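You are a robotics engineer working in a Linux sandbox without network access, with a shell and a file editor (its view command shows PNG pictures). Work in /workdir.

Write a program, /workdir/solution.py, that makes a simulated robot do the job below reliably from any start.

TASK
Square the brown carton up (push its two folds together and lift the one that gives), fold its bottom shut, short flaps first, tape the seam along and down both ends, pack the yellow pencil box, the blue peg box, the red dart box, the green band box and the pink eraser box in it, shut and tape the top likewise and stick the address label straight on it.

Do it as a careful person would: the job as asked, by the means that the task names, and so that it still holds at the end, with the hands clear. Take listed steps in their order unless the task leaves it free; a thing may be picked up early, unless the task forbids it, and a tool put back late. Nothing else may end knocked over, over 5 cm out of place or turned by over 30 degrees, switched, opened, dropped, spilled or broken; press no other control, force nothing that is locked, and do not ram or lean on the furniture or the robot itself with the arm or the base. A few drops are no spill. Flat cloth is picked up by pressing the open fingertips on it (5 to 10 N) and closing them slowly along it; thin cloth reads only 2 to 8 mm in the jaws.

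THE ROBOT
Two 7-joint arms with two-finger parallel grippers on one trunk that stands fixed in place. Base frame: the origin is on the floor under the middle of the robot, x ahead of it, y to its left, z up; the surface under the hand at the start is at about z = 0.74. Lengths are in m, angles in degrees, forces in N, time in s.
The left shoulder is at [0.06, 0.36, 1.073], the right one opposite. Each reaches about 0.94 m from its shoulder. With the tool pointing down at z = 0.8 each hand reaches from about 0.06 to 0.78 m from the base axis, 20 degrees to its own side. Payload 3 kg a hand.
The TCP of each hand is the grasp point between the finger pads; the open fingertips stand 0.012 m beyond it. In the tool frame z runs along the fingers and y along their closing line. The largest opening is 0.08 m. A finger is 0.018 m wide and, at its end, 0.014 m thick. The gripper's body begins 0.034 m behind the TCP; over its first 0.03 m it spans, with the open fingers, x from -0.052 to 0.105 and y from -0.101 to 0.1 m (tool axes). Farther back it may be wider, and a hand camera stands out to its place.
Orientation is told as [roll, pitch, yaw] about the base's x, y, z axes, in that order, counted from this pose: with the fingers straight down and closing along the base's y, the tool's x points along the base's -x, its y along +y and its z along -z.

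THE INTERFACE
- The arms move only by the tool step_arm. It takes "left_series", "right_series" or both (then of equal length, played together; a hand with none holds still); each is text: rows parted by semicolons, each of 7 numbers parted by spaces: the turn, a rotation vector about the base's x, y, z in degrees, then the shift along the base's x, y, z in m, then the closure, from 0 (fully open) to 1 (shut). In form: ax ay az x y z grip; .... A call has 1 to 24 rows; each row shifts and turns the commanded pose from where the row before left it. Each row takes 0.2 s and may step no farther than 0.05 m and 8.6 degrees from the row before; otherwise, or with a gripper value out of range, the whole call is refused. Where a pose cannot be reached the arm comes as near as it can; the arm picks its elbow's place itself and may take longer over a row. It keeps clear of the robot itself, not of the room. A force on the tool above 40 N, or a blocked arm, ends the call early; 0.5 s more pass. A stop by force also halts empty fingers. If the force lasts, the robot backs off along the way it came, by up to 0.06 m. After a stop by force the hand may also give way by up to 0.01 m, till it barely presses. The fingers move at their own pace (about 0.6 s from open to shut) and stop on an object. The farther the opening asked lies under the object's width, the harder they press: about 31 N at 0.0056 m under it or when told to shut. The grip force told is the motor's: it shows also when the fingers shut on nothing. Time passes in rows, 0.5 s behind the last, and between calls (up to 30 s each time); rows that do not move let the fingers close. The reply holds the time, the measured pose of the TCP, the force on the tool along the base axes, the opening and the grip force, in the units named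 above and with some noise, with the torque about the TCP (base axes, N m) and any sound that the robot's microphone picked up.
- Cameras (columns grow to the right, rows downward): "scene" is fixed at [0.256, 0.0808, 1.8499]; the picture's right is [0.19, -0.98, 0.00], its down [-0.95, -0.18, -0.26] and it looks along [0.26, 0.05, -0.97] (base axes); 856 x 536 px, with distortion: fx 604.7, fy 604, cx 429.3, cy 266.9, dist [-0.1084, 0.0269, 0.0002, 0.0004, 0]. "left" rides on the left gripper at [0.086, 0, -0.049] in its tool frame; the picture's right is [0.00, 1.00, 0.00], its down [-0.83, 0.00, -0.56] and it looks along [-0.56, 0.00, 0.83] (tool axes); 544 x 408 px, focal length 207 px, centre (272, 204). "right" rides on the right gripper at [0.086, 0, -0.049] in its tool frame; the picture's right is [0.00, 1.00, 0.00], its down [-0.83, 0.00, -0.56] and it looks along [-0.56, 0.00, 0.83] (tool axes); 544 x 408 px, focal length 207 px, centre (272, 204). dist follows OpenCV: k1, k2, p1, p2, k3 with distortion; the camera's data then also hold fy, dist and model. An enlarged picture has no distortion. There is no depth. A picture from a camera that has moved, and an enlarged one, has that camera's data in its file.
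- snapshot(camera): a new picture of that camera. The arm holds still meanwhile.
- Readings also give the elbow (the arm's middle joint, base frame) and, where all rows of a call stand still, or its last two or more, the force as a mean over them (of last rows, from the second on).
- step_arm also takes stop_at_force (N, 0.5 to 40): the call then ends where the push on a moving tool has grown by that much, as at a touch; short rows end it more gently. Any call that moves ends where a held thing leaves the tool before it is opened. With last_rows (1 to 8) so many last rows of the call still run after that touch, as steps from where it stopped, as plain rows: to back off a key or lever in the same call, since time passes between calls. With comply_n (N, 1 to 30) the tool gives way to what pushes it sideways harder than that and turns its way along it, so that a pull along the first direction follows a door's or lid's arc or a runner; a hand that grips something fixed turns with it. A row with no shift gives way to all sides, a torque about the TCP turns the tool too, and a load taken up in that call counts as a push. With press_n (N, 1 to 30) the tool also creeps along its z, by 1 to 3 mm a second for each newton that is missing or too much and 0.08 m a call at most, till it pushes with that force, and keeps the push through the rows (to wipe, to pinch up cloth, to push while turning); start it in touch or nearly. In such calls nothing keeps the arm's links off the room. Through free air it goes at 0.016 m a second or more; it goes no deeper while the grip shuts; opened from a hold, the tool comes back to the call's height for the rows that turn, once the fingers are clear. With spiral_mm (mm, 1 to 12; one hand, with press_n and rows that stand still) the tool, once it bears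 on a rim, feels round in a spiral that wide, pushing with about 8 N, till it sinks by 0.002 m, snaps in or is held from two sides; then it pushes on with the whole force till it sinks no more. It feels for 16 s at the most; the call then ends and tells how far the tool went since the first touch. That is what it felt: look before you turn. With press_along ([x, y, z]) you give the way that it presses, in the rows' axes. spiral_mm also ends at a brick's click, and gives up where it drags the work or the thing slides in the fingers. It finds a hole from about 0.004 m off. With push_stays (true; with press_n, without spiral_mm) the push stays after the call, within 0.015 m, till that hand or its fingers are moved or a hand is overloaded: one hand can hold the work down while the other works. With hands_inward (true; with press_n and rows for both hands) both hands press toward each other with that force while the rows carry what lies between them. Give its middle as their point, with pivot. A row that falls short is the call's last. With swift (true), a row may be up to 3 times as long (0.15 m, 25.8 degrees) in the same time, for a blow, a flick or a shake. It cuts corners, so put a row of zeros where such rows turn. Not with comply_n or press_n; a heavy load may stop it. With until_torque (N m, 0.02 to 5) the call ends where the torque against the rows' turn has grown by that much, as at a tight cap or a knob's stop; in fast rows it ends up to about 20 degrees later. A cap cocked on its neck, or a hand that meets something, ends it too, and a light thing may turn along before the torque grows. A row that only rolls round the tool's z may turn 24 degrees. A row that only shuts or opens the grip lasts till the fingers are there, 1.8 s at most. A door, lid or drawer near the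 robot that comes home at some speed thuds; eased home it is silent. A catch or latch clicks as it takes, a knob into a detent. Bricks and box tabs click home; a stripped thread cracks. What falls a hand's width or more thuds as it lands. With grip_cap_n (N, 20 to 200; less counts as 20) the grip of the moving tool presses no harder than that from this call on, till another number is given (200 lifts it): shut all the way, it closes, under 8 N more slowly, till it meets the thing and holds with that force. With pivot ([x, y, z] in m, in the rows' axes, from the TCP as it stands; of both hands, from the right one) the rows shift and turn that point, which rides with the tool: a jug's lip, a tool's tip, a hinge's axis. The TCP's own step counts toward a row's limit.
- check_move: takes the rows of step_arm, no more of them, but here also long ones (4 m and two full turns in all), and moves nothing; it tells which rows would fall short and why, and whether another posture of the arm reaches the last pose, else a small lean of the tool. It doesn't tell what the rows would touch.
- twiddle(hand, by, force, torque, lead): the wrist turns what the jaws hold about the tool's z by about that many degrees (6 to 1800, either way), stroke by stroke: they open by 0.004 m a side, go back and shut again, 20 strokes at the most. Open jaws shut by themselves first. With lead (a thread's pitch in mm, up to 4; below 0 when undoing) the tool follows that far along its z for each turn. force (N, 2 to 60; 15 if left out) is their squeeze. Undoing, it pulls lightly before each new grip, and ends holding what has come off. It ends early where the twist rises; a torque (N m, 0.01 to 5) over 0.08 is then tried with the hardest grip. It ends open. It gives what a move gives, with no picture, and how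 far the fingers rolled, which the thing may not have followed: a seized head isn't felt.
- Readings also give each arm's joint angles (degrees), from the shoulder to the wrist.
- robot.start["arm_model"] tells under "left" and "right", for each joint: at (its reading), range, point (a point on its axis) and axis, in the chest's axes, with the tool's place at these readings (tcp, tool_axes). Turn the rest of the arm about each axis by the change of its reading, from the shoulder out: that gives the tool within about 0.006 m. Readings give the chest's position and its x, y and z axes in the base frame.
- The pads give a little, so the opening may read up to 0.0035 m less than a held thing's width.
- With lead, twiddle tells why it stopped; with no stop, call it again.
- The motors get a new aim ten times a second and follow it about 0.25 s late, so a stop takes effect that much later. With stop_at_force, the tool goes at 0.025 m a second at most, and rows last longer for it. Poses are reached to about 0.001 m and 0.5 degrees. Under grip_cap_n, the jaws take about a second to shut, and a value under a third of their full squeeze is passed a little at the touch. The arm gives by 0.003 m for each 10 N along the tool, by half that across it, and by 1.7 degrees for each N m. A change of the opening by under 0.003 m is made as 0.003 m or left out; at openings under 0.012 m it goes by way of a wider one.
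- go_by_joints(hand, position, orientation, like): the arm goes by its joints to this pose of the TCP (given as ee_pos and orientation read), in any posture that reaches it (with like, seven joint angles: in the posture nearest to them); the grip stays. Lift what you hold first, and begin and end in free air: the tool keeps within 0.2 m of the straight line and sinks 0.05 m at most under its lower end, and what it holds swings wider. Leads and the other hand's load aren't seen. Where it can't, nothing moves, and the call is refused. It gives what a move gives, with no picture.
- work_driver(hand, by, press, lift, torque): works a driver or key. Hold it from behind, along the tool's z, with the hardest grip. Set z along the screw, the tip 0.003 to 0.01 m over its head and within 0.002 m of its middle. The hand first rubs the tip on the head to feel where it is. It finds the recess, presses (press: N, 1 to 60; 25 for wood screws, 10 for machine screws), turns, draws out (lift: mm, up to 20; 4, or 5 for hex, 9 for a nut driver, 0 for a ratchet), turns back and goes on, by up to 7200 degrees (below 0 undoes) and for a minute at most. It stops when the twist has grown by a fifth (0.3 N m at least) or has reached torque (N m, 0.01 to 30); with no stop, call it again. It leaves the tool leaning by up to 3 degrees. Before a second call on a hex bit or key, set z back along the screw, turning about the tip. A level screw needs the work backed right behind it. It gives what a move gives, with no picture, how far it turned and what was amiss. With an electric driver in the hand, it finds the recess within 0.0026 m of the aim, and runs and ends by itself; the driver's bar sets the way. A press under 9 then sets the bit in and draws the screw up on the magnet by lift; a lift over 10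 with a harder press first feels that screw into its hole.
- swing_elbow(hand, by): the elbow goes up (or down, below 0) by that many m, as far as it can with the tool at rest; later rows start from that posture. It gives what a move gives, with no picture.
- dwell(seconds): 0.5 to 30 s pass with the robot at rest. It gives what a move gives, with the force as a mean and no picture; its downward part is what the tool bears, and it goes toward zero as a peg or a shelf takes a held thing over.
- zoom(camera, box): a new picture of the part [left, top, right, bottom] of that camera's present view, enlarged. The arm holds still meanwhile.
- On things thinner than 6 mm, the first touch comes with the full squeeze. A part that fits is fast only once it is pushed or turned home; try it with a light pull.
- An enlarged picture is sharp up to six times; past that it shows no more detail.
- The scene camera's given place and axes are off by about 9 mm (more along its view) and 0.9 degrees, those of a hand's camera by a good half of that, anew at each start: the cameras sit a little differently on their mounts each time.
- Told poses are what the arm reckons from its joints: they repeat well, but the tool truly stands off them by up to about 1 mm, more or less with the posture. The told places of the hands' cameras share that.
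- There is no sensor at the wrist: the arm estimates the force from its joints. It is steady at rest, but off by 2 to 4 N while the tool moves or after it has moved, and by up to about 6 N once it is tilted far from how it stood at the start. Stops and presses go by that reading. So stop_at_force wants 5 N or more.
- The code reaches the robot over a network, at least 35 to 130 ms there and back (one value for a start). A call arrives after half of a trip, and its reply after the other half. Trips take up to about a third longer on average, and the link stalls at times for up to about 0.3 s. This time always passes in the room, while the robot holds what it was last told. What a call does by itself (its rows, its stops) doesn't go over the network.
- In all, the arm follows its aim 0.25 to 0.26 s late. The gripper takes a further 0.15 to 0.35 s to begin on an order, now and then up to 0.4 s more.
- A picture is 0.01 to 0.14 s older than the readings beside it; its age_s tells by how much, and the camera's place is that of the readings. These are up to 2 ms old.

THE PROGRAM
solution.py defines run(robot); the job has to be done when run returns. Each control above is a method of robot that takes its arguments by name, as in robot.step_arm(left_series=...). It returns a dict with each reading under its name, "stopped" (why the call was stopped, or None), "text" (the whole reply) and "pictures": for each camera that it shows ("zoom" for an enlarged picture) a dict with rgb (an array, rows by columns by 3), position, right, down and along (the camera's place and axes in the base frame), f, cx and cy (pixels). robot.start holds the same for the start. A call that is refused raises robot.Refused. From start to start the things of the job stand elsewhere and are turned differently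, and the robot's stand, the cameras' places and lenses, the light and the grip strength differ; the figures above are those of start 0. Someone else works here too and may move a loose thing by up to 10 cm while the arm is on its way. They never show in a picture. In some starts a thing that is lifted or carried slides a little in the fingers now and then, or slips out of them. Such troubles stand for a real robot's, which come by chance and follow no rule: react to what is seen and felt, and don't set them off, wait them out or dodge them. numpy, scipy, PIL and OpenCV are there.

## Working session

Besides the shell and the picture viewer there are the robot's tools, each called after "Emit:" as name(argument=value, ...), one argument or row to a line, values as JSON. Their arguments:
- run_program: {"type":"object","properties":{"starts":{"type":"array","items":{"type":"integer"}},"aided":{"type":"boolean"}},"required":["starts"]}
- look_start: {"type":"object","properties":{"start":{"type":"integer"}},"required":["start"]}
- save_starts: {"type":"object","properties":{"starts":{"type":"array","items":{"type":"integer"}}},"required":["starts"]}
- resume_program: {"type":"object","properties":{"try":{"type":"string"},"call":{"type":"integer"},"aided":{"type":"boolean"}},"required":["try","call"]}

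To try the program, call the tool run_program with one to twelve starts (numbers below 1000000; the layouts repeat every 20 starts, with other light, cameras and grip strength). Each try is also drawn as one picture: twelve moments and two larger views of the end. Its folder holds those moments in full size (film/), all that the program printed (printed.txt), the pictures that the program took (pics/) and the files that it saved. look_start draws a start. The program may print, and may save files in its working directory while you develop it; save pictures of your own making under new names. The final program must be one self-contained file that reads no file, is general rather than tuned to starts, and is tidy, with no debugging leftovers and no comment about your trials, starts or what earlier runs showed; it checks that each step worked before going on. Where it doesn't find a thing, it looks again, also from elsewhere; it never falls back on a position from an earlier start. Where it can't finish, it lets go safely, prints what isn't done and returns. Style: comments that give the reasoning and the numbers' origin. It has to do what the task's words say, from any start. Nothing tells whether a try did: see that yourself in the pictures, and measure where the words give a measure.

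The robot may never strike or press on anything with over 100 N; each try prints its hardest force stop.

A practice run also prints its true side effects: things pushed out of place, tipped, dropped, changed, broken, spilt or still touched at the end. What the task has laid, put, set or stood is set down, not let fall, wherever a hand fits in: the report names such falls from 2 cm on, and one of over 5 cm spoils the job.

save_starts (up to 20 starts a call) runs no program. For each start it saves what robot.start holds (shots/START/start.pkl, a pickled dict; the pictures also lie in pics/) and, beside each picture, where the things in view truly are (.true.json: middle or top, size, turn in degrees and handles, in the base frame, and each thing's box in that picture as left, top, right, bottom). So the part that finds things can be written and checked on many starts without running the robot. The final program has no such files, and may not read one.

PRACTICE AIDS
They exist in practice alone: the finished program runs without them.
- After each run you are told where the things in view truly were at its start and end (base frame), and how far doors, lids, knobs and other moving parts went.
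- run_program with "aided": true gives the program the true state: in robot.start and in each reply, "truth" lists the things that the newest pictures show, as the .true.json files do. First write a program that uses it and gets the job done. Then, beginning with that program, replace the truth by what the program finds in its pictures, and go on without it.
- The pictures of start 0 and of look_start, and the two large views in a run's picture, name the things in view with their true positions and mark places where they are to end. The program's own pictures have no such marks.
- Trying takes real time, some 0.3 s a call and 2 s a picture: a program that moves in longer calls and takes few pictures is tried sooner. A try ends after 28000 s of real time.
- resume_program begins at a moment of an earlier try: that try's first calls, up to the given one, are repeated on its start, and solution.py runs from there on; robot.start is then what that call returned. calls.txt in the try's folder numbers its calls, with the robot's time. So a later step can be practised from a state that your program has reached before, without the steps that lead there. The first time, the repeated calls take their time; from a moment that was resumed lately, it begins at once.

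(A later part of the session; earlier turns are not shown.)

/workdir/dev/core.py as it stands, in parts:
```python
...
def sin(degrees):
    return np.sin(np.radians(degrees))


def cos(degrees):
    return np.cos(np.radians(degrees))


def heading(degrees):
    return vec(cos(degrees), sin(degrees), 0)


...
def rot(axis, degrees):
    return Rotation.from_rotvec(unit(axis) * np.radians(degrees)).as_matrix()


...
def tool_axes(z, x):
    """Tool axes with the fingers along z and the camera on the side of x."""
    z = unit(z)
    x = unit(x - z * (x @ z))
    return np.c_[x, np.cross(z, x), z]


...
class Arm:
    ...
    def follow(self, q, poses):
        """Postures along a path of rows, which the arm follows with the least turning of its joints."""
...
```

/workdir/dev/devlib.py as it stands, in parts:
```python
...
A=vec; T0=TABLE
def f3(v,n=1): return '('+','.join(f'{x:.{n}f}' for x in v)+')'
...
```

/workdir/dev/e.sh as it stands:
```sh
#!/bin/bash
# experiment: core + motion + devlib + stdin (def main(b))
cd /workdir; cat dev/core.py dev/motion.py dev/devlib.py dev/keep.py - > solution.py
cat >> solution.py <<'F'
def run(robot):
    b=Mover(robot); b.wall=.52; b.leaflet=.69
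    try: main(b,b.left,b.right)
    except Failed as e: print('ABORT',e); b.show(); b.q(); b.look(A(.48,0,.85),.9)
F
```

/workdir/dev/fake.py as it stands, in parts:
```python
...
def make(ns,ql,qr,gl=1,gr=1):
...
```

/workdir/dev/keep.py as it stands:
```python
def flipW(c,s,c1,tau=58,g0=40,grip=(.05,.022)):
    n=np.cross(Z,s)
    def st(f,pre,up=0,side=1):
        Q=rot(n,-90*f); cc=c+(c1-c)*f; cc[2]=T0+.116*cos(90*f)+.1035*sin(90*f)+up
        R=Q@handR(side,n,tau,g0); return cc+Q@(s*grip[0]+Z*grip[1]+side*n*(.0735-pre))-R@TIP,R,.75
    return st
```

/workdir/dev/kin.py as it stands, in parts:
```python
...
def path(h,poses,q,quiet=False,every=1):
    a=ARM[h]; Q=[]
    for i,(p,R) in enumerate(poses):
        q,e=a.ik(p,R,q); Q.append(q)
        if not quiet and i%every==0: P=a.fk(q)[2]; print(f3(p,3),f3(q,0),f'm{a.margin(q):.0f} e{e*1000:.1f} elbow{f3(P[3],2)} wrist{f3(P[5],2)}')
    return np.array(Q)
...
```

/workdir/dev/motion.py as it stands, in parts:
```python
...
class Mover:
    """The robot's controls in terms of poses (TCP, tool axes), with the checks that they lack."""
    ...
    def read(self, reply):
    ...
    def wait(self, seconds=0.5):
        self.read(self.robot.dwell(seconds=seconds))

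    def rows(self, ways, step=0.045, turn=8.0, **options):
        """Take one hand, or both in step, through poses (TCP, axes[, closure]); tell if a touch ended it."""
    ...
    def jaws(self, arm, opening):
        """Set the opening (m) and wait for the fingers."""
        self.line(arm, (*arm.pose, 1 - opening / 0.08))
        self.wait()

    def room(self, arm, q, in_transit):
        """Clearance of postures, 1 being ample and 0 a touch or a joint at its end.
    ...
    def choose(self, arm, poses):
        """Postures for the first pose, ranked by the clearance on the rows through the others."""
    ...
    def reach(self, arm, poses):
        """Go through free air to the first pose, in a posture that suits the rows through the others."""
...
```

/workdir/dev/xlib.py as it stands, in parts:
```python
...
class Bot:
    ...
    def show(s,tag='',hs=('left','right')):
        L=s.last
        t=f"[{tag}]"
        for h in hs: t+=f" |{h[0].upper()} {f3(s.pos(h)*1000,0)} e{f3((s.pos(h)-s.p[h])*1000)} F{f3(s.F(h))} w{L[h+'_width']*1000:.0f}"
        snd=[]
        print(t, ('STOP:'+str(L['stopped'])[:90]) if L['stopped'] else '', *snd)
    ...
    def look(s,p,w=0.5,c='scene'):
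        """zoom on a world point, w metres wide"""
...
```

```bash
cd /workdir
cat runs/050_start8/printed.txt | tail -20; ls runs/050_start8 runs/050_start8/pics | head -40; python3 dev/mont.py 050 3 520 -6:
```

```text
   q (5,-31,4,153,2,59,-83) (-93,51,121,150,91,37,41)
   q (5,-31,4,153,2,59,-83) (-7,-6,10,150,2,44,2)
[down] |R (462,-341,768) e(0.0,0.0,0.0) F(-0.9,3.4,-2.0) w21.9
  !plan left (0.44,0.39,0.35) (-66,-50,70,165,112,100,1)
  !way left (-66,-50,70,165,112,100,1) (-64,-45,68,165,110,95,-0)
   q (-64,-45,68,165,110,95,-0) (26,-12,10,157,135,39,-17)
[press] |L (425,161,877) e(0.5,5.4,0.3) F(2.8,11.5,-0.2) w20.1 |R (412,-15,876) e(-0.9,-4.6,-1.0) F(-0.7,-11.0,-1.1) w19.9
[half] |L (482,148,954) e(1.7,4.2,0.7) F(1.5,12.0,-1.7) w20.1 |R (468,-26,952) e(-0.1,-4.1,-0.7) F(-1.4,-9.4,2.6) w20.1
    {} [[0.489, 0.133, 0.89], 177.0, 91]
[turned] |L (549,136,902) e(1.8,4.3,1.1) F(1.4,3.2,-0.7) w20.1 |R (536,-39,902) e(0.4,-4.2,0.9) F(3.1,0.9,0.0) w19.9
   q (-126,-51,122,109,85,117,80) (15,29,1,116,74,76,90)
[down] |L (547,132,894) e(0.5,-0.1,0.5) F(1.4,0.9,-0.9) w20.1 |R (535,-34,894) e(-0.5,0.4,0.6) F(-0.3,2.8,-1.8) w19.9
    {} [[0.401, 0.133, 0.856], 178.0, 90]
   q (-126,-43,114,110,78,123,83) (12,16,-1,121,69,82,96)
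runs/050_start8:
calls.txt
film
film.png
pics
printed.txt
solution.py

runs/050_start8/pics:
172_zoom.json
172_zoom.png
192_scene.json
192_scene.png
193_zoom.json
193_zoom.png
198_zoom.json
198_zoom.png
/workdir/runs/050_start8 4 (1560, 780)
```

View /workdir/pics/m.png

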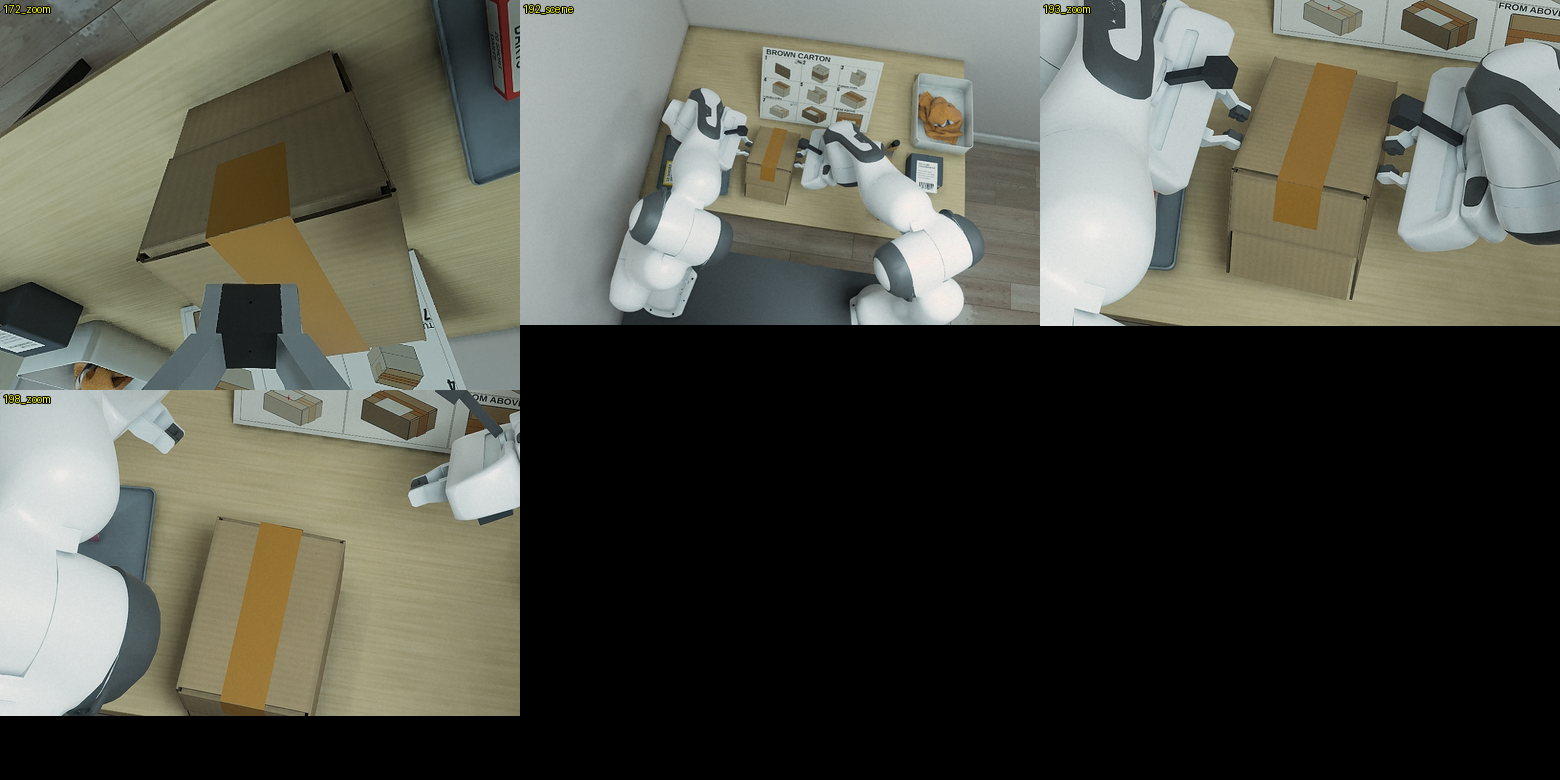

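```bash
cd /workdir && ls runs/050_start8/film; tail -22 runs/050_start8/calls.txt | cut -c1-150; python3 dev/mont.py 050 4 400 film
```

```text
00_189s.png
01_189s.png
02_201s.png
03_201s.png
04_201s.png
05_213s.png
06_213s.png
07_222s.png
08_222s.png
09_222s.png
10_228s.png
11_228s.png
139 194.0 s go_by_joints
140 195.9 s go_by_joints
141 198.5 s go_by_joints
142 201.1 s go_by_joints
143 202.6 s go_by_joints
144 203.7 s step_arm
145 205.5 s step_arm
146 206.7 s step_arm
147 207.7 s dwell
148 209.1 s step_arm
149 212.6 s go_by_joints
150 216.6 s go_by_joints
151 217.9 s step_arm
152 219.4 s step_arm
153 221.6 s step_arm
154 221.7 s snapshot
155 221.7 s zoom
156 223.5 s step_arm
157 224.7 s step_arm
158 226.0 s step_arm
159 228.1 s step_arm
160 228.2 s zoom
/workdir/runs/050_start8 12 (1600, 750)
```

View /workdir/pics/m.png

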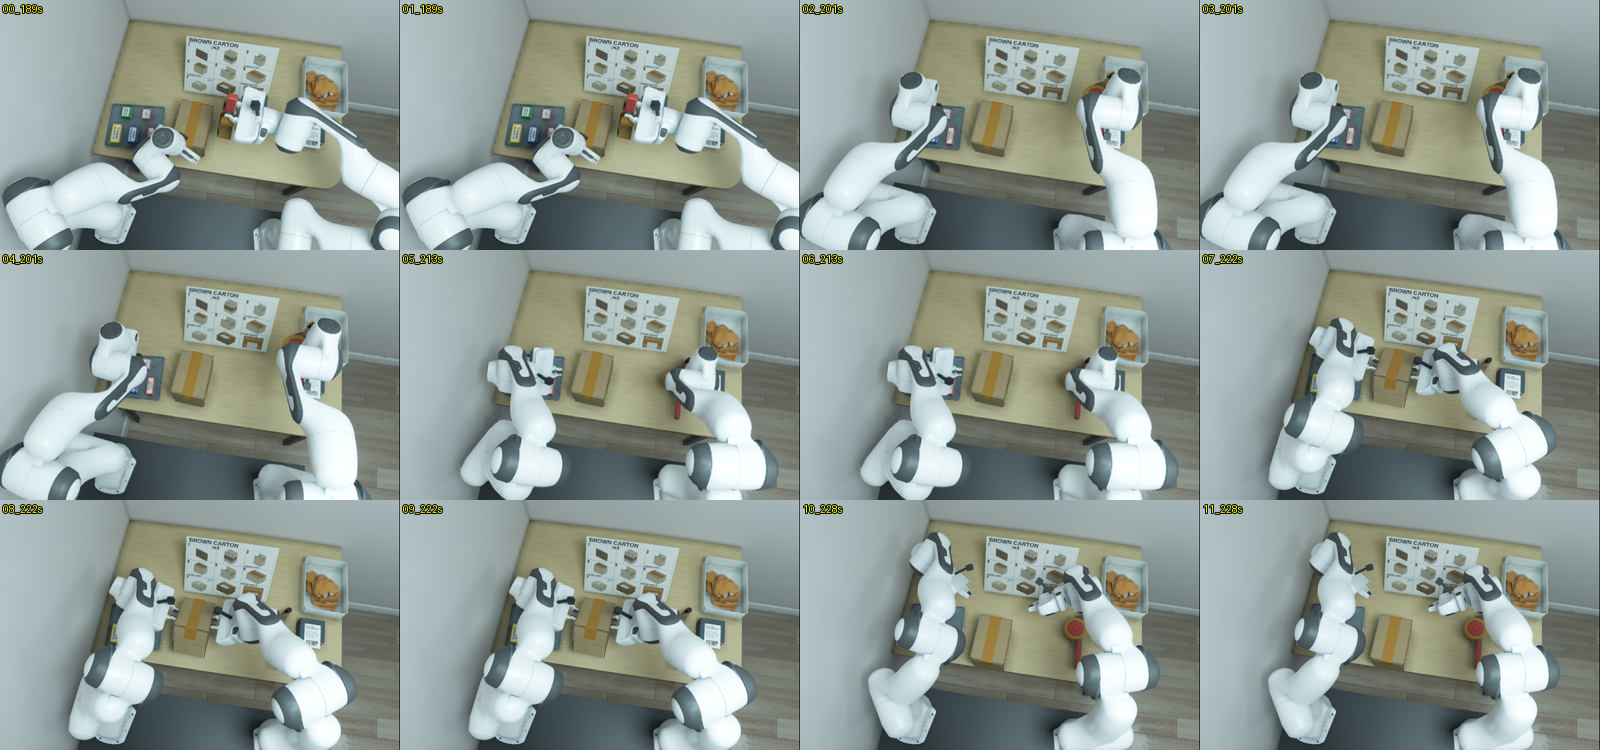

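```bash
cd /workdir && cat dev/dry.py dev/fake.py | head -80; cat > /tmp/k1.py <<'E'
import sys; sys.path.insert(0,'/workdir/dev')
exec(open('/workdir/dev/core.py').read()+open('/workdir/dev/motion.py').read()+open('/workdir/dev/devlib.py').read())
import fake
E
sed -n 1,5p dev/fake.py >/dev/null
```

```text
import sys,time; sys.path.insert(0,'/workdir/dev'); import fake
ns={}; exec(open('/workdir/solution.py').read(),ns); ns['Mover'].look=lambda *a,**k:None
t=time.time(); r=fake.make(ns,eval(sys.argv[1]),eval(sys.argv[2])); ns['run'](r); print('cpu',time.time()-t,'robot',r.t)
"""kinematic stand-in for the robot: dry runs of motion code"""
import numpy as np,re
def make(ns,ql,qr,gl=1,gr=1):
    Arm,Rotation,DOWN=ns['Arm'],ns['Rotation'],ns['DOWN']
    class Fake:
        class Refused(Exception): pass
        def __init__(s):
            s.a={h:Arm(h,np.array([0,0,1.073])) for h in('left','right')}; s.q={'left':np.array(ql,float),'right':np.array(qr,float)}; s.g={'left':gl,'right':gr}; s.start={}; s.t=0; s.calls=0
            s.cmd={h:s.fk(h) for h in s.a}
        def fk(s,h): o,a=s.a[h].links(s.q[h]); return o[6],a[6]
        def rep(s):
            s.calls+=1; r={'chest position':[0,0,1.073],'text':'','stopped':None,'time':s.t}
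            for h in s.a:
                p,R=s.fk(h); r[h+'_ee_pos']=p; r[h+'_orientation']=Rotation.from_matrix(R@DOWN).as_euler('xyz',degrees=True); r[h+'_joint angles']=s.q[h]; r[h+'_ft_force']=[0,0,0]; r[h+'_moment']=[0,0,0]; r[h+'_width']=.08*(1-s.g[h]); r[h+'_gripper_force']=0
            return r
        def dwell(s,seconds): s.t+=seconds; return s.rep()
        def go_by_joints(s,hand,position,orientation,like): s.t+=1+np.abs(s.q[hand]-like).max()/60; s.q[hand]=np.array(like); s.cmd[hand]=s.fk(hand); return s.rep()
        def step_arm(s,**k):
            for h in s.a:
                if h+'_series' in k:
                    P=[s.cmd[h]]; rows=k[h+'_series'].split(';')
                    for row in rows:
                        v=np.array(row.split(),float); assert np.linalg.norm(v[:3])<=8.6 and np.linalg.norm(v[3:6])<=.05 and 0<=v[6]<=1,row
                        P.append((P[-1][0]+v[3:6],Rotation.from_rotvec(v[:3],degrees=True).as_matrix()@P[-1][1])); s.g[h]=v[6]
                    s.q[h]=s.a[h].follow(s.q[h],P)[-1]; s.cmd[h]=P[-1]
            s.t+=.5+.2*len(rows); return s.rep()
    return Fake()
```

```bash
cd /workdir && cat >> dev/keep.py <<'E'
def flipH(c,s,c1,dirn=1,l0=42,l1=30,cam=-1,depth=.062):
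    """half turn; cam=-1: camera under the hand at the start"""
    n=np.cross(Z,s)
    def st(f,pre,side=1,up=0):
        Q=rot(n,-dirn*180*f); cc=c+(c1-c)*f; a=180*f
        low=max(.1035*sin(a)+(.1645-depth)*cos(a),.1035*sin(a)-depth*cos(a))
        cc[2]=T0+low+up+.025*sin(a)**.5 if 0<f<1 else T0+low+up
        lam=l0+(-l1-l0)*f; e=np.clip(lam/3,-1,1)
        R=Q@tool_axes(-side*n*cos(lam)-Z*sin(lam),cam*Z)
        return cc+side*n*(.0735-pre)+Q@Z*.009*e-R@A(cam*.009*e,0,.012),R,0
    return st
E
cat > /tmp/k1.py <<'E'
import sys; sys.path.insert(0,'/workdir/dev')
ns={}; exec(''.join(open('/workdir/dev/'+f).read() for f in('core.py','motion.py','devlib.py','keep.py')),ns); globals().update(ns)
import fake
r=fake.make(ns,[5,-31,4,153,2,59,-83],[-7,-6,10,150,2,44,2]); b=Mover(r); b.wall=.52; b.leaflet=.63
b.other=lambda a: far
class F_:
    joints=None
    def balls(s,q): return np.array([[9,9,9.]]),np.array([.1])
far=F_()
for cx,cy,yaw in((.47,.05,180),(.47,0,180),(.52,.0,180),(.47,0,165),(.47,0,195)):
  for dirn in(1,-1):
    for cam,l0,l1 in((-1,42,30),(1,29,45)):
        st=flipH(A(cx,cy,0),heading(yaw),A(cx,cy,0),dirn,l0,l1,cam); o=''
        for arm in b.arms:
            P=[st(0,-.03,arm.sign,.1)]+[st(f,0,arm.sign) for f in np.linspace(0,1,13)]+[st(1,-.03,arm.sign,.1)]
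            q,cl=b.choose(arm,P)
            if len(q):
                path=arm.follow(q[0],P); o+=f' {arm.name} {cl[0]:.2f} {f3(b.room(arm,path,False).min(1)[:4])} {f3(q[0],0)}'
            else: o+=' none'
        print(cx,cy,yaw,dirn,cam,o)
E
python3 /tmp/k1.py
```

```text
0.47 0.05 180 1 -1  left 0.26 (1.3,1.6,0.0,5.4) (27,-5,-15,148,69,50,-131) right 0.26 (1.5,21.7,0.0,4.9) (-52,2,79,143,77,41,-127)
0.47 0.05 180 1 1  left -5.08 (-5.1,3.0,0.0,3.4) (-87,-79,86,150,121,131,47) right 0.00 (0.0,21.7,0.0,4.3) (-63,47,88,147,51,14,57)
0.47 0.05 180 -1 -1  left -3.00 (-3.0,3.0,-2.9,2.6) (-83,-90,81,149,118,130,-127) right -0.64 (-0.6,21.7,-0.6,3.4) (-63,35,91,148,37,15,-103)
0.47 0.05 180 -1 1  left 0.28 (0.3,3.0,0.0,3.9) (-85,-44,87,147,100,102,37) right 0.45 (1.5,21.7,0.0,4.8) (-58,20,82,143,79,36,41)
0.47 0 180 1 -1  left 0.26 (1.4,1.9,0.0,5.3) (53,-3,-33,146,73,45,-129) right 0.26 (1.4,23.7,0.0,5.3) (53,-3,-33,146,73,45,-129)
0.47 0 180 1 1  left -4.28 (-2.9,-4.3,0.0,4.4) (-72,23,89,147,71,38,43) right 0.13 (0.1,23.7,0.0,3.6) (-74,54,88,152,25,15,73)
0.47 0 180 -1 -1  left -2.88 (-2.9,2.8,-2.8,2.9) (-75,-83,82,147,118,119,-123) right -0.83 (-0.8,23.7,-0.7,2.9) (-75,40,93,152,21,17,-95)
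0.47 0 180 -1 1  left 0.45 (1.0,3.0,0.0,4.3) (-79,-29,91,146,98,84,39) right 0.45 (1.2,23.7,0.0,4.0) (-64,6,80,146,82,53,39)
0.52 0.0 180 1 -1  left 0.26 (1.8,2.0,0.0,6.2) (63,6,-46,137,75,52,-129) right 0.26 (1.8,23.7,0.0,6.5) (-11,5,29,137,70,46,-127)
0.52 0.0 180 1 1  left -5.24 (-2.2,-5.2,0.0,5.2) (-65,40,82,141,48,27,57) right -0.29 (-0.3,23.7,0.0,4.8) (-68,55,83,144,20,19,77)
0.52 0.0 180 -1 -1  left -2.91 (-2.9,3.2,-2.8,4.1) (-84,-82,84,138,118,118,-123) right -1.04 (-1.0,23.7,-1.1,4.0) (-67,41,85,143,17,21,-93)
0.52 0.0 180 -1 1  left 0.45 (1.8,0.9,0.0,6.6) (-6,8,19,137,81,57,41) right 0.45 (1.8,23.7,0.0,6.6) (-6,8,19,137,81,57,41)
0.47 0 165 1 -1  left 0.26 (2.0,1.5,0.0,7.1) (3,6,13,135,60,57,-131) right 0.26 (1.0,23.6,0.0,4.3) (28,-9,-0,154,93,33,-129)
0.47 0 165 1 1  left -4.94 (-4.9,3.0,0.0,5.1) (-93,-75,89,133,114,132,41) right -0.83 (-0.8,23.6,0.0,2.8) (-41,-15,62,156,109,58,39)
0.47 0 165 -1 -1  left -3.06 (-3.0,3.4,-3.3,4.3) (-89,-97,80,135,124,140,-129) right -0.80 (-0.8,23.6,-0.9,2.3) (-76,36,106,157,66,2,-117)
0.47 0 165 -1 1  left 0.45 (2.0,1.6,0.0,7.1) (23,11,-12,133,71,71,39) right 0.45 (0.9,23.6,0.0,4.3) (29,-7,-7,155,105,46,35)
0.47 0 195 1 -1  left 0.26 (1.0,1.6,0.0,4.3) (28,-9,-0,154,93,33,-129) right 0.26 (2.0,23.6,0.0,7.1) (3,6,13,135,60,57,-131)
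0.47 0 195 1 1  left -5.12 (-0.8,-5.2,0.0,2.8) (-41,-15,62,156,109,58,39) right -4.94 (-4.9,20.0,0.0,5.1) (-93,-75,89,133,114,132,41)
0.47 0 195 -1 -1  left -2.66 (-2.7,2.3,-2.4,2.3) (-56,-62,79,157,114,87,-117) right -1.62 (-1.6,23.6,-1.5,4.4) (-67,53,84,139,-8,35,-85)
0.47 0 195 -1 1  left 0.45 (0.9,1.8,0.0,4.3) (29,-7,-7,155,105,46,35) right 0.45 (2.0,23.6,0.0,7.1) (23,11,-12,133,71,71,39)
```

```bash
cd /workdir && dev/e.sh <<'E'
def main(b,L,Rr):
    c=A(.468,.069,.856); s=heading(176)
    b.blocks['carton']=(c-A(.11,.08,.2),c+A(.11,.08,.05))
    st=flipH(c,s,A(.48,.04,0))
    def to(f,pre,up=0,step=.015): b.rows({a:st(f,pre,a.sign,up) for a in b.arms},step=step)
    F=np.linspace(0,1,25)
    for arm in b.arms: b.jaws(arm,.08); b.reach(arm,[st(0,-.04,arm.sign,.1)]+[st(f,0,arm.sign) for f in F[::3]]+[st(1,-.05,arm.sign,.1)])
    b.q(); del b.blocks['carton']
    to(0,-.02,0,step=.03); b.look(c,.7); to(0,.006,0,step=.005); b.show('press'); to(0,.006,.012)
    for i in range(4):
        b.rows({a:[st(f,.006,a.sign,.01) for f in F[6*i+1:6*i+7]] for a in b.arms},step=.02); b.show(i); b.look(c,.7)
    b.q(); to(1,.006,.001,step=.003); b.show('down'); to(1,-.02,.001,step=.008); to(1,-.05,.1,step=.03); b.look(c,.6); b.q()
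E
python3 dev/dry.py "[5,-31,4,153,2,59,-83]" "[-7,-6,10,150,2,44,2]"
```

```text
  !plan left (0.29,0.29,0.29) (27,-3,-20,146,63,55,-133)
  !plan right (0.29,0.29,0.29) (86,-2,-56,145,83,37,-127)
   q (27,-3,-20,146,63,55,-133) (86,-2,-56,145,83,37,-127)
[press] |L (474,151,853) e(0.0,-0.0,0.0) F(0.0,0.0,0.0) w80.0 |R (462,-13,853) e(-0.0,0.0,-0.0) F(0.0,0.0,0.0) w80.0
[0] |L (481,143,921) e(0.0,-0.0,0.0) F(0.0,0.0,0.0) w80.0 |R (469,-20,921) e(-0.0,0.0,0.0) F(0.0,0.0,0.0) w80.0
[1] |L (481,135,879) e(0.0,-0.0,0.0) F(0.0,0.0,0.0) w80.0 |R (470,-26,879) e(-0.0,0.0,0.0) F(0.0,0.0,0.0) w80.0
[2] |L (481,128,890) e(0.0,-0.0,0.0) F(0.0,0.0,0.0) w80.0 |R (469,-34,890) e(-0.0,0.0,0.0) F(0.0,0.0,0.0) w80.0
[3] |L (486,122,819) e(0.0,-0.0,-0.0) F(0.0,0.0,0.0) w80.0 |R (474,-42,819) e(-0.0,0.0,-0.0) F(0.0,0.0,0.0) w80.0
   q (28,25,-15,136,91,64,23) (56,28,-30,137,113,63,26)
[down] |L (486,122,810) e(0.0,-0.0,-0.0) F(0.0,0.0,0.0) w80.0 |R (474,-42,810) e(-0.0,0.0,-0.0) F(0.0,0.0,0.0) w80.0
   q (26,10,-21,141,77,67,32) (56,9,-37,145,97,58,33)
cpu 0.6649172306060791 robot 27.06083162504852
```

Emit:
resume_program(
  try="050_start8",
  call=148,
  aided=true,
)

```text
start 8: the program ran to its end; ended at 241 s after 24 calls; force stops 0; side effects: none; picture: runs/051_start8/film.png
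truly, at the start (base frame, m): brown carton middle [0.478, 0.02, 0.742], turned -90.0 degrees; yellow pencil box middle [0.41, 0.441, 0.754], turned 4.0 degrees; brown carton inside top [0.438, 0.02, 0.813], turned -90.0 degrees; blue peg box middle [0.413, 0.356, 0.76], turned 4.0 degrees; red dart box middle [0.422, 0.272, 0.755], turned 4.0 degrees; green band box middle [0.521, 0.415, 0.761], turned 4.0 degrees; pink eraser box middle [0.528, 0.315, 0.757], turned 4.0 degrees; address label middle [0.522, -0.485, 0.815], turned -90.0 degrees; brown carton back top flap middle [0.559, -0.12, 0.751], turned to 0.0 degrees (shut 90.0, open 0.0); brown carton front top flap middle [0.559, 0.02, 0.742], turned to 0.0 degrees (shut 90.0, open 0.0); brown carton left top flap middle [0.555, 0.05, 0.748], turned to 0.0 degrees (shut 90.0, open 0.0); brown carton back wall middle [0.478, -0.12, 0.751], turned to 178.0 degrees (shut 90.0, open 0.0); brown carton left wall middle [0.478, 0.05, 0.748], turned to 2.0 degrees (shut 90.0, open 0.0); carton leaflet middle [0.788, -0.055, 0.873], turned -90.0 degrees; brown carton back bottom flap middle [0.397, -0.12, 0.751], turned to 0.0 degrees (shut 90.0, open 0.0); brown carton front bottom flap middle [0.397, 0.02, 0.742], turned to 0.0 degrees (shut 90.0, open 0.0)
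truly, at the end (base frame, m): brown carton middle [0.388, 0.119, 0.856], turned 176.0 degrees; yellow pencil box middle [0.41, 0.441, 0.754], turned 4.0 degrees; brown carton inside top [0.382, 0.047, 0.896], turned 176.0 degrees; blue peg box middle [0.413, 0.356, 0.76], turned 4.0 degrees; red dart box middle [0.422, 0.272, 0.755], turned 4.0 degrees; green band box middle [0.521, 0.415, 0.761], turned 4.0 degrees; pink eraser box middle [0.528, 0.315, 0.757], turned 4.0 degrees; address label middle [0.522, -0.485, 0.815], turned -90.0 degrees; brown carton back wall middle [0.376, -0.025, 0.856], turned to 90.4 degrees (shut 90.0, open 0.0); brown carton back bottom flap middle [0.379, 0.011, 0.902], turned to 90.0 degrees (shut 90.0, open 0.0); brown carton front bottom flap middle [0.385, 0.083, 0.902], turned to 90.2 degrees (shut 90.0, open 0.0); brown carton left bottom flap middle [0.448, 0.042, 0.898], turned to 89.9 degrees (shut 90.0, open 0.0); brown carton left wall middle [0.484, 0.039, 0.856], turned to 89.6 degrees (shut 90.0, open 0.0); brown carton front top flap middle [0.388, 0.119, 0.775], turned to -0.8 degrees (shut 90.0, open 0.0); brown carton back top flap middle [0.376, -0.024, 0.775], turned to 1.1 degrees (shut 90.0, open 0.0); brown carton left top flap middle [0.484, 0.039, 0.779], turned to 0.0 degrees (shut 90.0, open 0.0)
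truly, parts that move: brown carton back top flap turns from 90 (shut) to 0 (open) degrees: 0 at the start, 0 to 1.3 on the way, 1.1 at the end; brown carton front top flap turns from 90 (shut) to 0 (open) degrees: 0 at the start, -0.9 to 1 on the way, -0.8 at the end; brown carton left top flap turns from 90 (shut) to 0 (open) degrees: 0 at the start, 0 to 0 on the way, 0 at the end; brown carton back wall turns from 90 (shut) to 0 (open) degrees: 178 at the start, 90.4 to 178 on the way, 90.4 at the end; brown carton left wall turns from 90 (shut) to 0 (open) degrees: 2 at the start, 2 to 89.6 on the way, 89.6 at the end; brown carton back bottom flap turns from 90 (shut) to 0 (open) degrees: 0 at the start, 0 to 90.1 on the way, 90 at the end; brown carton front bottom flap turns from 90 (shut) to 0 (open) degrees: 0 at the start, 0 to 90.3 on the way, 90.2 at the end; brown carton right bottom flap turns from 90 (shut) to 0 (open) degrees: 90 at the start, 89.9 to 90 on the way, 89.9 at the end
  !plan left (0.29,0.29,0.29) (28,-3,-21,146,63,55,-133)
  !way left (28,-3,-21,146,63,55,-133) (22,-3,-14,146,63,56,-133)
  !plan right (0.29,0.29,0.29) (89,-2,-59,145,83,37,-127)
  !way right (89,-2,-59,145,83,37,-127) (79,-2,-49,144,84,37,-127)
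   q (22,-3,-14,146,63,56,-133) (79,-2,-49,144,84,37,-127)
    {} [[0.473, 0.14, 0.856], 176.0, 90]
[press] |L (475,157,852) e(1.4,6.0,-0.3) F(1.8,13.8,-0.5) w80.1 |R (462,-19,852) e(0.3,-5.8,-0.8) F(-2.3,-11.3,-2.4) w79.9
[0] |L (482,149,920) e(1.7,5.4,-1.0) F(0.7,10.2,-1.0) w80.1 |R (470,-25,920) e(0.9,-4.1,-0.8) F(1.8,-7.5,-0.4) w80.1
    {} [[0.473, 0.134, 0.857], 176.0, 90]
[1] |L (484,140,880) e(2.6,5.4,1.4) F(3.0,12.6,5.4) w79.1 |R (471,-31,879) e(1.1,-5.3,0.4) F(1.5,-9.9,7.3) w79.1
    {} [[0.458, 0.128, 0.856], 175.0, 90]
[2] |L (481,134,889) e(0.6,5.3,-0.7) F(2.2,13.3,2.1) w79.9 |R (469,-39,888) e(-0.6,-5.3,-2.1) F(0.1,-10.4,0.7) w79.9
    {} [[0.439, 0.122, 0.885], 176.0, 90]
[3] |L (487,127,819) e(1.6,5.2,-0.6) F(1.4,9.8,0.5) w80.1 |R (474,-47,818) e(-0.3,-5.1,-1.2) F(0.3,-7.2,0.9) w80.1
    {} [[0.389, 0.119, 0.856], 176.0, 90]
   q (27,26,-15,136,90,65,23) (54,27,-28,137,111,63,25)
[down] |L (487,127,810) e(1.5,4.9,-0.3) F(2.2,9.7,0.3) w80.1 |R (474,-47,810) e(-0.6,-4.6,-0.6) F(-1.0,-8.2,0.1) w79.9
    {} [[0.388, 0.119, 0.856], 176.0, 90]
   q (24,10,-19,141,77,66,32) (53,8,-34,145,97,57,33)
```

```bash
cd /workdir && python3 dev/mont.py last 3 530 -6:
```

```text
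/workdir/runs/051_start8 6 (1590, 664)
```

View /workdir/pics/m.png

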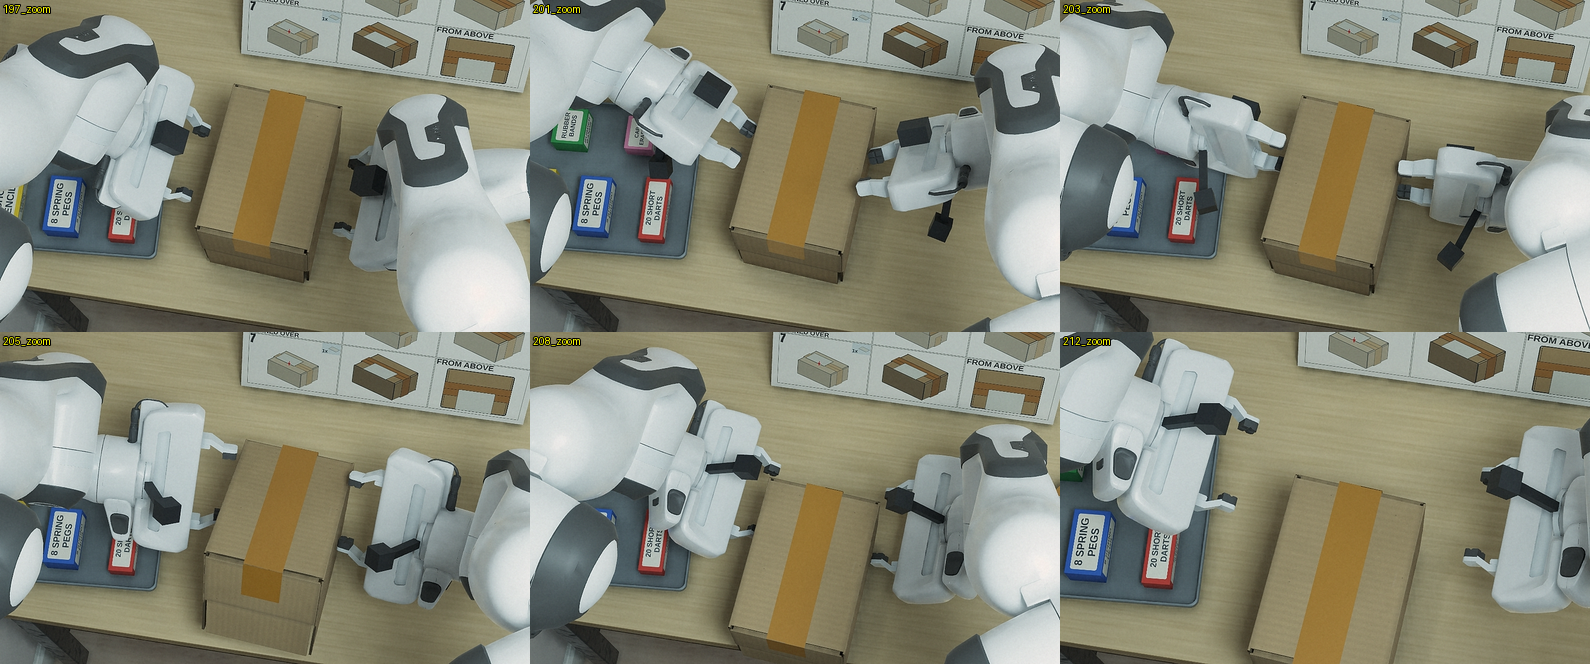

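```bash
cd /workdir && dev/e.sh <<'E'
def main(b,L,Rr):
    c=A(.468,.069,.856); s=heading(176)
    b.blocks['carton']=(c-A(.11,.08,.2),c+A(.11,.08,.05))
    st=flipH(c,s,c)
    def to(f,pre,up=0,step=.015): b.rows({a:st(f,pre,a.sign,up) for a in b.arms},step=step)
    for arm in b.arms: b.jaws(arm,.08); b.reach(arm,[st(0,-.04,arm.sign,.1)]+[st(f,0,arm.sign) for f in np.linspace(0,1,9)])
    del b.blocks['carton']
    to(0,-.02,0,step=.03)
    for l0,pre in((42,.006),(42,.012),(20,.006)):
        st=flipH(c,s,c,l0=l0); to(0,-.005,.0 if l0>30 else .02); u=0 if l0>30 else .02
        to(0,pre,u,step=.005); b.show(('press',l0,pre)); to(0,pre,u+.03,step=.01); b.show('up'); b.look(c,.4)
        b.wait(2); b.look(c,.4); b.show()
        to(0,pre,u,step=.01); b.show('down'); to(0,-.005,u)
E
```

```text
(no output)
```

Emit:
resume_program(
  try="050_start8",
  call=148,
  aided=true,
)

```text
start 8: the program ran to its end; ended at 248 s after 33 calls; force stops 0; side effects: none; picture: runs/052_start8/film.png
truly, at the start (base frame, m): brown carton middle [0.478, 0.02, 0.742], turned -90.0 degrees; yellow pencil box middle [0.41, 0.441, 0.754], turned 4.0 degrees; brown carton inside top [0.438, 0.02, 0.813], turned -90.0 degrees; blue peg box middle [0.413, 0.356, 0.76], turned 4.0 degrees; red dart box middle [0.422, 0.272, 0.755], turned 4.0 degrees; green band box middle [0.521, 0.415, 0.761], turned 4.0 degrees; pink eraser box middle [0.528, 0.315, 0.757], turned 4.0 degrees; address label middle [0.522, -0.485, 0.815], turned -90.0 degrees; brown carton back top flap middle [0.559, -0.12, 0.751], turned to 0.0 degrees (shut 90.0, open 0.0); brown carton front top flap middle [0.559, 0.02, 0.742], turned to 0.0 degrees (shut 90.0, open 0.0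); brown carton left top flap middle [0.555, 0.05, 0.748], turned to 0.0 degrees (shut 90.0, open 0.0); brown carton back wall middle [0.478, -0.12, 0.751], turned to 178.0 degrees (shut 90.0, open 0.0); brown carton left wall middle [0.478, 0.05, 0.748], turned to 2.0 degrees (shut 90.0, open 0.0); carton leaflet middle [0.788, -0.055, 0.873], turned -90.0 degrees; brown carton back bottom flap middle [0.397, -0.12, 0.751], turned to 0.0 degrees (shut 90.0, open 0.0); brown carton front bottom flap middle [0.397, 0.02, 0.742], turned to 0.0 degrees (shut 90.0, open 0.0)
truly, at the end (base frame, m): brown carton middle [0.473, 0.14, 0.856], turned 176.0 degrees; yellow pencil box middle [0.41, 0.441, 0.754], turned 4.0 degrees; brown carton inside top [0.468, 0.069, 0.896], turned 176.0 degrees; blue peg box middle [0.413, 0.356, 0.76], turned 4.0 degrees; red dart box middle [0.422, 0.272, 0.755], turned 4.0 degrees; green band box middle [0.521, 0.415, 0.761], turned 4.0 degrees; pink eraser box middle [0.528, 0.315, 0.757], turned 4.0 degrees; address label middle [0.522, -0.485, 0.815], turned -90.0 degrees; brown carton back wall middle [0.462, -0.003, 0.856], turned to 90.4 degrees (shut 90.0, open 0.0); brown carton back bottom flap middle [0.465, 0.033, 0.902], turned to 90.0 degrees (shut 90.0, open 0.0); brown carton front bottom flap middle [0.47, 0.105, 0.902], turned to 90.2 degrees (shut 90.0, open 0.0); brown carton front top flap middle [0.473, 0.14, 0.775], turned to 0.9 degrees (shut 90.0, open 0.0); brown carton back top flap middle [0.462, -0.003, 0.775], turned to 0.5 degrees (shut 90.0, open 0.0); brown carton left bottom flap middle [0.534, 0.064, 0.898], turned to 89.8 degrees (shut 90.0, open 0.0); brown carton right bottom flap middle [0.401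, 0.073, 0.898], turned to 89.9 degrees (shut 90.0, open 0.0); brown carton left wall middle [0.569, 0.061, 0.856], turned to 89.6 degrees (shut 90.0, open 0.0)
truly, parts that move: brown carton back top flap turns from 90 (shut) to 0 (open) degrees: 0 at the start, 0 to 0.6 on the way, 0.5 at the end; brown carton front top flap turns from 90 (shut) to 0 (open) degrees: 0 at the start, 0 to 1 on the way, 0.9 at the end; brown carton left top flap turns from 90 (shut) to 0 (open) degrees: 0 at the start, 0 to 0 on the way, 0 at the end; brown carton back wall turns from 90 (shut) to 0 (open) degrees: 178 at the start, 90.4 to 178 on the way, 90.4 at the end; brown carton left wall turns from 90 (shut) to 0 (open) degrees: 2 at the start, 2 to 89.6 on the way, 89.6 at the end; brown carton back bottom flap turns from 90 (shut) to 0 (open) degrees: 0 at the start, 0 to 90.1 on the way, 90 at the end; brown carton front bottom flap turns from 90 (shut) to 0 (open) degrees: 0 at the start, 0 to 90.3 on the way, 90.2 at the end; brown carton right bottom flap turns from 90 (shut) to 0 (open) degrees: 90 at the start, 89.9 to 90 on the way, 89.9 at the end
  !plan left (0.02,0.02,0.02) (28,-3,-21,146,63,55,-133)
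  !way left (28,-3,-21,146,63,55,-133) (22,-3,-14,146,63,56,-133)
  !plan right (0.02,0.02,0.02) (89,-2,-59,145,83,37,-127)
  !way right (89,-2,-59,145,83,37,-127) (66,-1,-35,145,85,37,-128)
[('press', 42, 0.006)] |L (475,157,853) e(0.9,6.0,0.1) F(2.1,14.6,-1.3) w80.1 |R (463,-19,851) e(0.5,-5.6,-1.4) F(-1.8,-11.6,-2.7) w79.9
[up] |L (475,157,883) e(1.3,5.4,-0.1) F(2.0,12.6,-1.0) w80.1 |R (463,-19,882) e(0.8,-6.2,-1.1) F(0.2,-11.0,0.6) w79.9
    {} [[0.473, 0.14, 0.857], 176.0, 90]
    {} [[0.473, 0.141, 0.856], 176.0, 90]
[] |L (475,157,883) e(1.3,5.5,-0.1) F(2.0,13.1,-1.0) w80.1 |R (463,-19,882) e(0.5,-6.0,-1.0) F(-0.2,-12.2,0.8) w79.9
[down] |L (475,157,853) e(1.1,5.7,0.1) F(2.7,13.1,0.0) w80.1 |R (463,-19,852) e(0.6,-5.9,-0.9) F(-1.5,-12.1,-0.2) w79.9
[('press', 42, 0.012)] |L (476,156,853) e(2.4,11.0,0.2) F(2.6,25.1,-0.3) w80.1 |R (464,-20,852) e(1.3,-12.2,-0.9) F(-0.7,-21.8,-2.0) w79.9
[up] |L (476,156,883) e(2.2,11.1,0.3) F(2.5,24.0,-0.8) w80.1 |R (465,-19,882) e(2.1,-11.9,-1.1) F(-0.3,-23.4,1.4) w79.9
    {} [[0.473, 0.14, 0.856], 176.0, 90]
    {} [[0.473, 0.14, 0.856], 176.0, 90]
[] |L (475,156,883) e(2.1,11.1,0.3) F(2.5,24.0,-0.8) w80.1 |R (465,-19,882) e(2.0,-11.9,-1.0) F(-0.6,-23.4,1.5) w79.9
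[down] |L (476,156,854) e(2.5,11.0,0.7) F(3.0,22.7,0.3) w80.1 |R (464,-20,852) e(1.5,-12.2,-0.6) F(-1.1,-21.4,0.5) w79.9
[('press', 20, 0.006)] |L (475,156,867) e(1.2,5.6,-0.4) F(1.6,12.4,-1.4) w80.1 |R (463,-19,867) e(0.5,-6.1,-0.5) F(-0.4,-9.2,-0.5) w79.9
[up] |L (475,156,897) e(1.4,5.8,-0.2) F(2.5,12.8,-2.9) w80.1 |R (463,-19,896) e(0.7,-6.3,-0.7) F(-1.0,-9.4,-1.4) w79.9
    {} [[0.473, 0.14, 0.856], 176.0, 90]
    {} [[0.473, 0.14, 0.856], 176.0, 90]
[] |L (475,156,897) e(1.4,5.8,-0.2) F(2.5,12.7,-2.8) w80.1 |R (463,-19,896) e(0.6,-6.3,-0.6) F(-1.2,-9.2,-1.3) w79.9
[down] |L (475,156,868) e(0.9,5.7,0.7) F(2.0,13.1,0.0) w80.1 |R (463,-19,867) e(0.5,-6.1,-0.5) F(-1.3,-7.6,0.1) w79.9
```

```bash
cd /workdir && dev/e.sh <<'E'
def main(b,L,Rr):
    c=A(.468,.069,.856); s=heading(176)
    def to(f,pre,up=0,step=.015,g=0): b.rows({a:(*st(f,pre,a.sign,up)[:2],g) for a in b.arms},step=step)
    for cam in(-1,1):
        b.blocks['carton']=(c-A(.11,.08,.2),c+A(.11,.08,.05))
        st=flipH(c,s,c,l0=32,cam=cam,depth=.05)
        for arm in b.arms: b.reach(arm,[st(0,-.05,arm.sign,.1),st(0,0,arm.sign)])
        del b.blocks['carton']
        to(0,-.02,0,step=.03)
        for g in(0,.3,.75,1):
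            to(0,-.005,g=g); b.wait(); to(0,.006,step=.005,g=g); to(0,.006,.02,step=.01,g=g); b.show((cam,g)); b.look(c,.4)
            b.wait(1); b.look(c,.4)
            to(0,.006,0,step=.01,g=g); to(0,-.005,g=g)
        to(0,-.05,.1,step=.04)
E
```

```text
(no output)
```

Emit:
resume_program(
  try="050_start8",
  call=148,
  aided=true,
)

```text
start 8: the program ran to its end; ended at 299 s after 84 calls; force stops 0; side effects: none; picture: runs/053_start8/film.png
truly, at the start (base frame, m): brown carton middle [0.478, 0.02, 0.742], turned -90.0 degrees; yellow pencil box middle [0.41, 0.441, 0.754], turned 4.0 degrees; brown carton inside top [0.438, 0.02, 0.813], turned -90.0 degrees; blue peg box middle [0.413, 0.356, 0.76], turned 4.0 degrees; red dart box middle [0.422, 0.272, 0.755], turned 4.0 degrees; green band box middle [0.521, 0.415, 0.761], turned 4.0 degrees; pink eraser box middle [0.528, 0.315, 0.757], turned 4.0 degrees; address label middle [0.522, -0.485, 0.815], turned -90.0 degrees; brown carton back top flap middle [0.559, -0.12, 0.751], turned to 0.0 degrees (shut 90.0, open 0.0); brown carton front top flap middle [0.559, 0.02, 0.742], turned to 0.0 degrees (shut 90.0, open 0.0); brown carton left top flap middle [0.555, 0.05, 0.748], turned to 0.0 degrees (shut 90.0, open 0.0); brown carton back wall middle [0.478, -0.12, 0.751], turned to 178.0 degrees (shut 90.0, open 0.0); brown carton left wall middle [0.478, 0.05, 0.748], turned to 2.0 degrees (shut 90.0, open 0.0); carton leaflet middle [0.788, -0.055, 0.873], turned -90.0 degrees; brown carton back bottom flap middle [0.397, -0.12, 0.751], turned to 0.0 degrees (shut 90.0, open 0.0); brown carton front bottom flap middle [0.397, 0.02, 0.742], turned to 0.0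 degrees (shut 90.0, open 0.0)
truly, at the end (base frame, m): brown carton middle [0.473, 0.141, 0.856], turned 176.0 degrees; yellow pencil box middle [0.41, 0.441, 0.754], turned 4.0 degrees; brown carton inside top [0.468, 0.069, 0.896], turned 176.0 degrees; blue peg box middle [0.413, 0.356, 0.76], turned 4.0 degrees; red dart box middle [0.422, 0.272, 0.755], turned 4.0 degrees; green band box middle [0.521, 0.415, 0.761], turned 4.0 degrees; pink eraser box middle [0.528, 0.315, 0.757], turned 4.0 degrees; address label middle [0.522, -0.485, 0.815], turned -90.0 degrees; brown carton front bottom flap middle [0.471, 0.105, 0.902], turned to 90.1 degrees (shut 90.0, open 0.0); brown carton back bottom flap middle [0.465, 0.033, 0.902], turned to 89.8 degrees (shut 90.0, open 0.0); brown carton back wall middle [0.463, -0.003, 0.856], turned to 90.4 degrees (shut 90.0, open 0.0); brown carton right bottom flap middle [0.402, 0.074, 0.898], turned to 89.7 degrees (shut 90.0, open 0.0); brown carton left bottom flap middle [0.534, 0.065, 0.898], turned to 89.7 degrees (shut 90.0, open 0.0); brown carton back top flap middle [0.463, -0.002, 0.775], turned to 0.4 degrees (shut 90.0, open 0.0); brown carton front top flap middle [0.473, 0.14, 0.775], turned to 0.8 degrees (shut 90.0, open 0.0); brown carton right wall middle [0.366, 0.076, 0.856], turned to 89.6 degrees (shut 90.0, open 0.0)
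truly, parts that move: brown carton back top flap turns from 90 (shut) to 0 (open) degrees: 0 at the start, 0 to 0.6 on the way, 0.4 at the end; brown carton front top flap turns from 90 (shut) to 0 (open) degrees: 0 at the start, 0 to 1 on the way, 0.8 at the end; brown carton left top flap turns from 90 (shut) to 0 (open) degrees: 0 at the start, 0 to 0 on the way, 0 at the end; brown carton back wall turns from 90 (shut) to 0 (open) degrees: 178 at the start, 90.4 to 178 on the way, 90.4 at the end; brown carton left wall turns from 90 (shut) to 0 (open) degrees: 2 at the start, 2 to 89.6 on the way, 89.6 at the end; brown carton back bottom flap turns from 90 (shut) to 0 (open) degrees: 0 at the start, 0 to 90.1 on the way, 89.8 at the end; brown carton front bottom flap turns from 90 (shut) to 0 (open) degrees: 0 at the start, 0 to 90.3 on the way, 90.1 at the end; brown carton right bottom flap turns from 90 (shut) to 0 (open) degrees: 90 at the start, 89.7 to 90 on the way, 89.7 at the end
  !way right (89,-4,-64,146,91,45,-137) (84,-3,-58,146,91,45,-137)
[(-1, 0)] |L (475,157,882) e(1.5,5.9,-0.2) F(2.5,12.7,-1.7) w80.1 |R (463,-19,881) e(1.2,-5.9,-1.1) F(-0.3,-10.4,0.0) w79.9
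    {} [[0.473, 0.141, 0.856], 176.0, 90]
    {} [[0.473, 0.141, 0.856], 176.0, 90]
[(-1, 0.3)] |L (475,157,882) e(1.6,5.8,-0.1) F(3.2,13.4,-1.7) w55.9 |R (463,-19,881) e(0.9,-5.8,-1.2) F(0.4,-8.9,-2.7) w55.9
    {} [[0.473, 0.141, 0.857], 176.0, 90]
    {} [[0.473, 0.141, 0.856], 176.0, 90]
[(-1, 0.75)] |L (475,157,882) e(1.5,6.2,-0.1) F(1.7,13.3,-1.6) w20.1 |R (464,-19,881) e(1.5,-5.6,-1.0) F(0.7,-10.1,0.0) w19.9
    {} [[0.473, 0.141, 0.856], 176.0, 90]
    {} [[0.473, 0.141, 0.857], 176.0, 90]
[(-1, 1)] |L (475,157,882) e(1.4,6.0,-0.3) F(1.0,13.0,-1.7) w0.0 |R (464,-19,882) e(1.3,-5.9,-0.6) F(-0.3,-11.8,-0.8) w0.0
    {} [[0.473, 0.141, 0.856], 176.0, 90]
    {} [[0.473, 0.141, 0.857], 176.0, 90]
  !way right (87,-3,-62,146,91,45,-47) (81,-3,-56,146,91,46,-47)
  !way right (89,-4,-64,146,91,45,43) (85,-3,-59,146,91,46,43)
[(1, 0)] |L (475,157,882) e(1.1,6.0,0.3) F(1.3,13.8,-1.6) w80.1 |R (463,-19,882) e(0.7,-5.9,-0.7) F(-1.3,-10.1,-0.5) w80.1
    {} [[0.473, 0.141, 0.857], 176.0, 90]
    {} [[0.473, 0.141, 0.856], 176.0, 90]
[(1, 0.3)] |L (475,157,882) e(1.1,5.8,-0.2) F(1.8,13.2,-1.9) w55.9 |R (463,-19,881) e(1.1,-6.1,-1.0) F(0.6,-8.9,0.6) w55.9
    {} [[0.473, 0.141, 0.856], 176.0, 90]
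    {} [[0.473, 0.141, 0.856], 176.0, 90]
[(1, 0.75)] |L (475,157,882) e(1.0,6.2,-0.4) F(1.9,13.7,-2.1) w20.1 |R (464,-19,881) e(1.3,-5.7,-1.1) F(1.0,-12.0,-0.7) w20.1
    {} [[0.473, 0.141, 0.856], 176.0, 90]
    {} [[0.473, 0.141, 0.856], 176.0, 90]
[(1, 1)] |L (474,157,882) e(0.6,5.9,0.2) F(2.3,13.8,-2.4) w0.0 |R (464,-19,881) e(1.3,-5.8,-1.2) F(-1.5,-12.1,-0.1) w0.0
    {} [[0.473, 0.141, 0.857], 176.0, 90]
    {} [[0.473, 0.141, 0.856], 176.0, 90]
```

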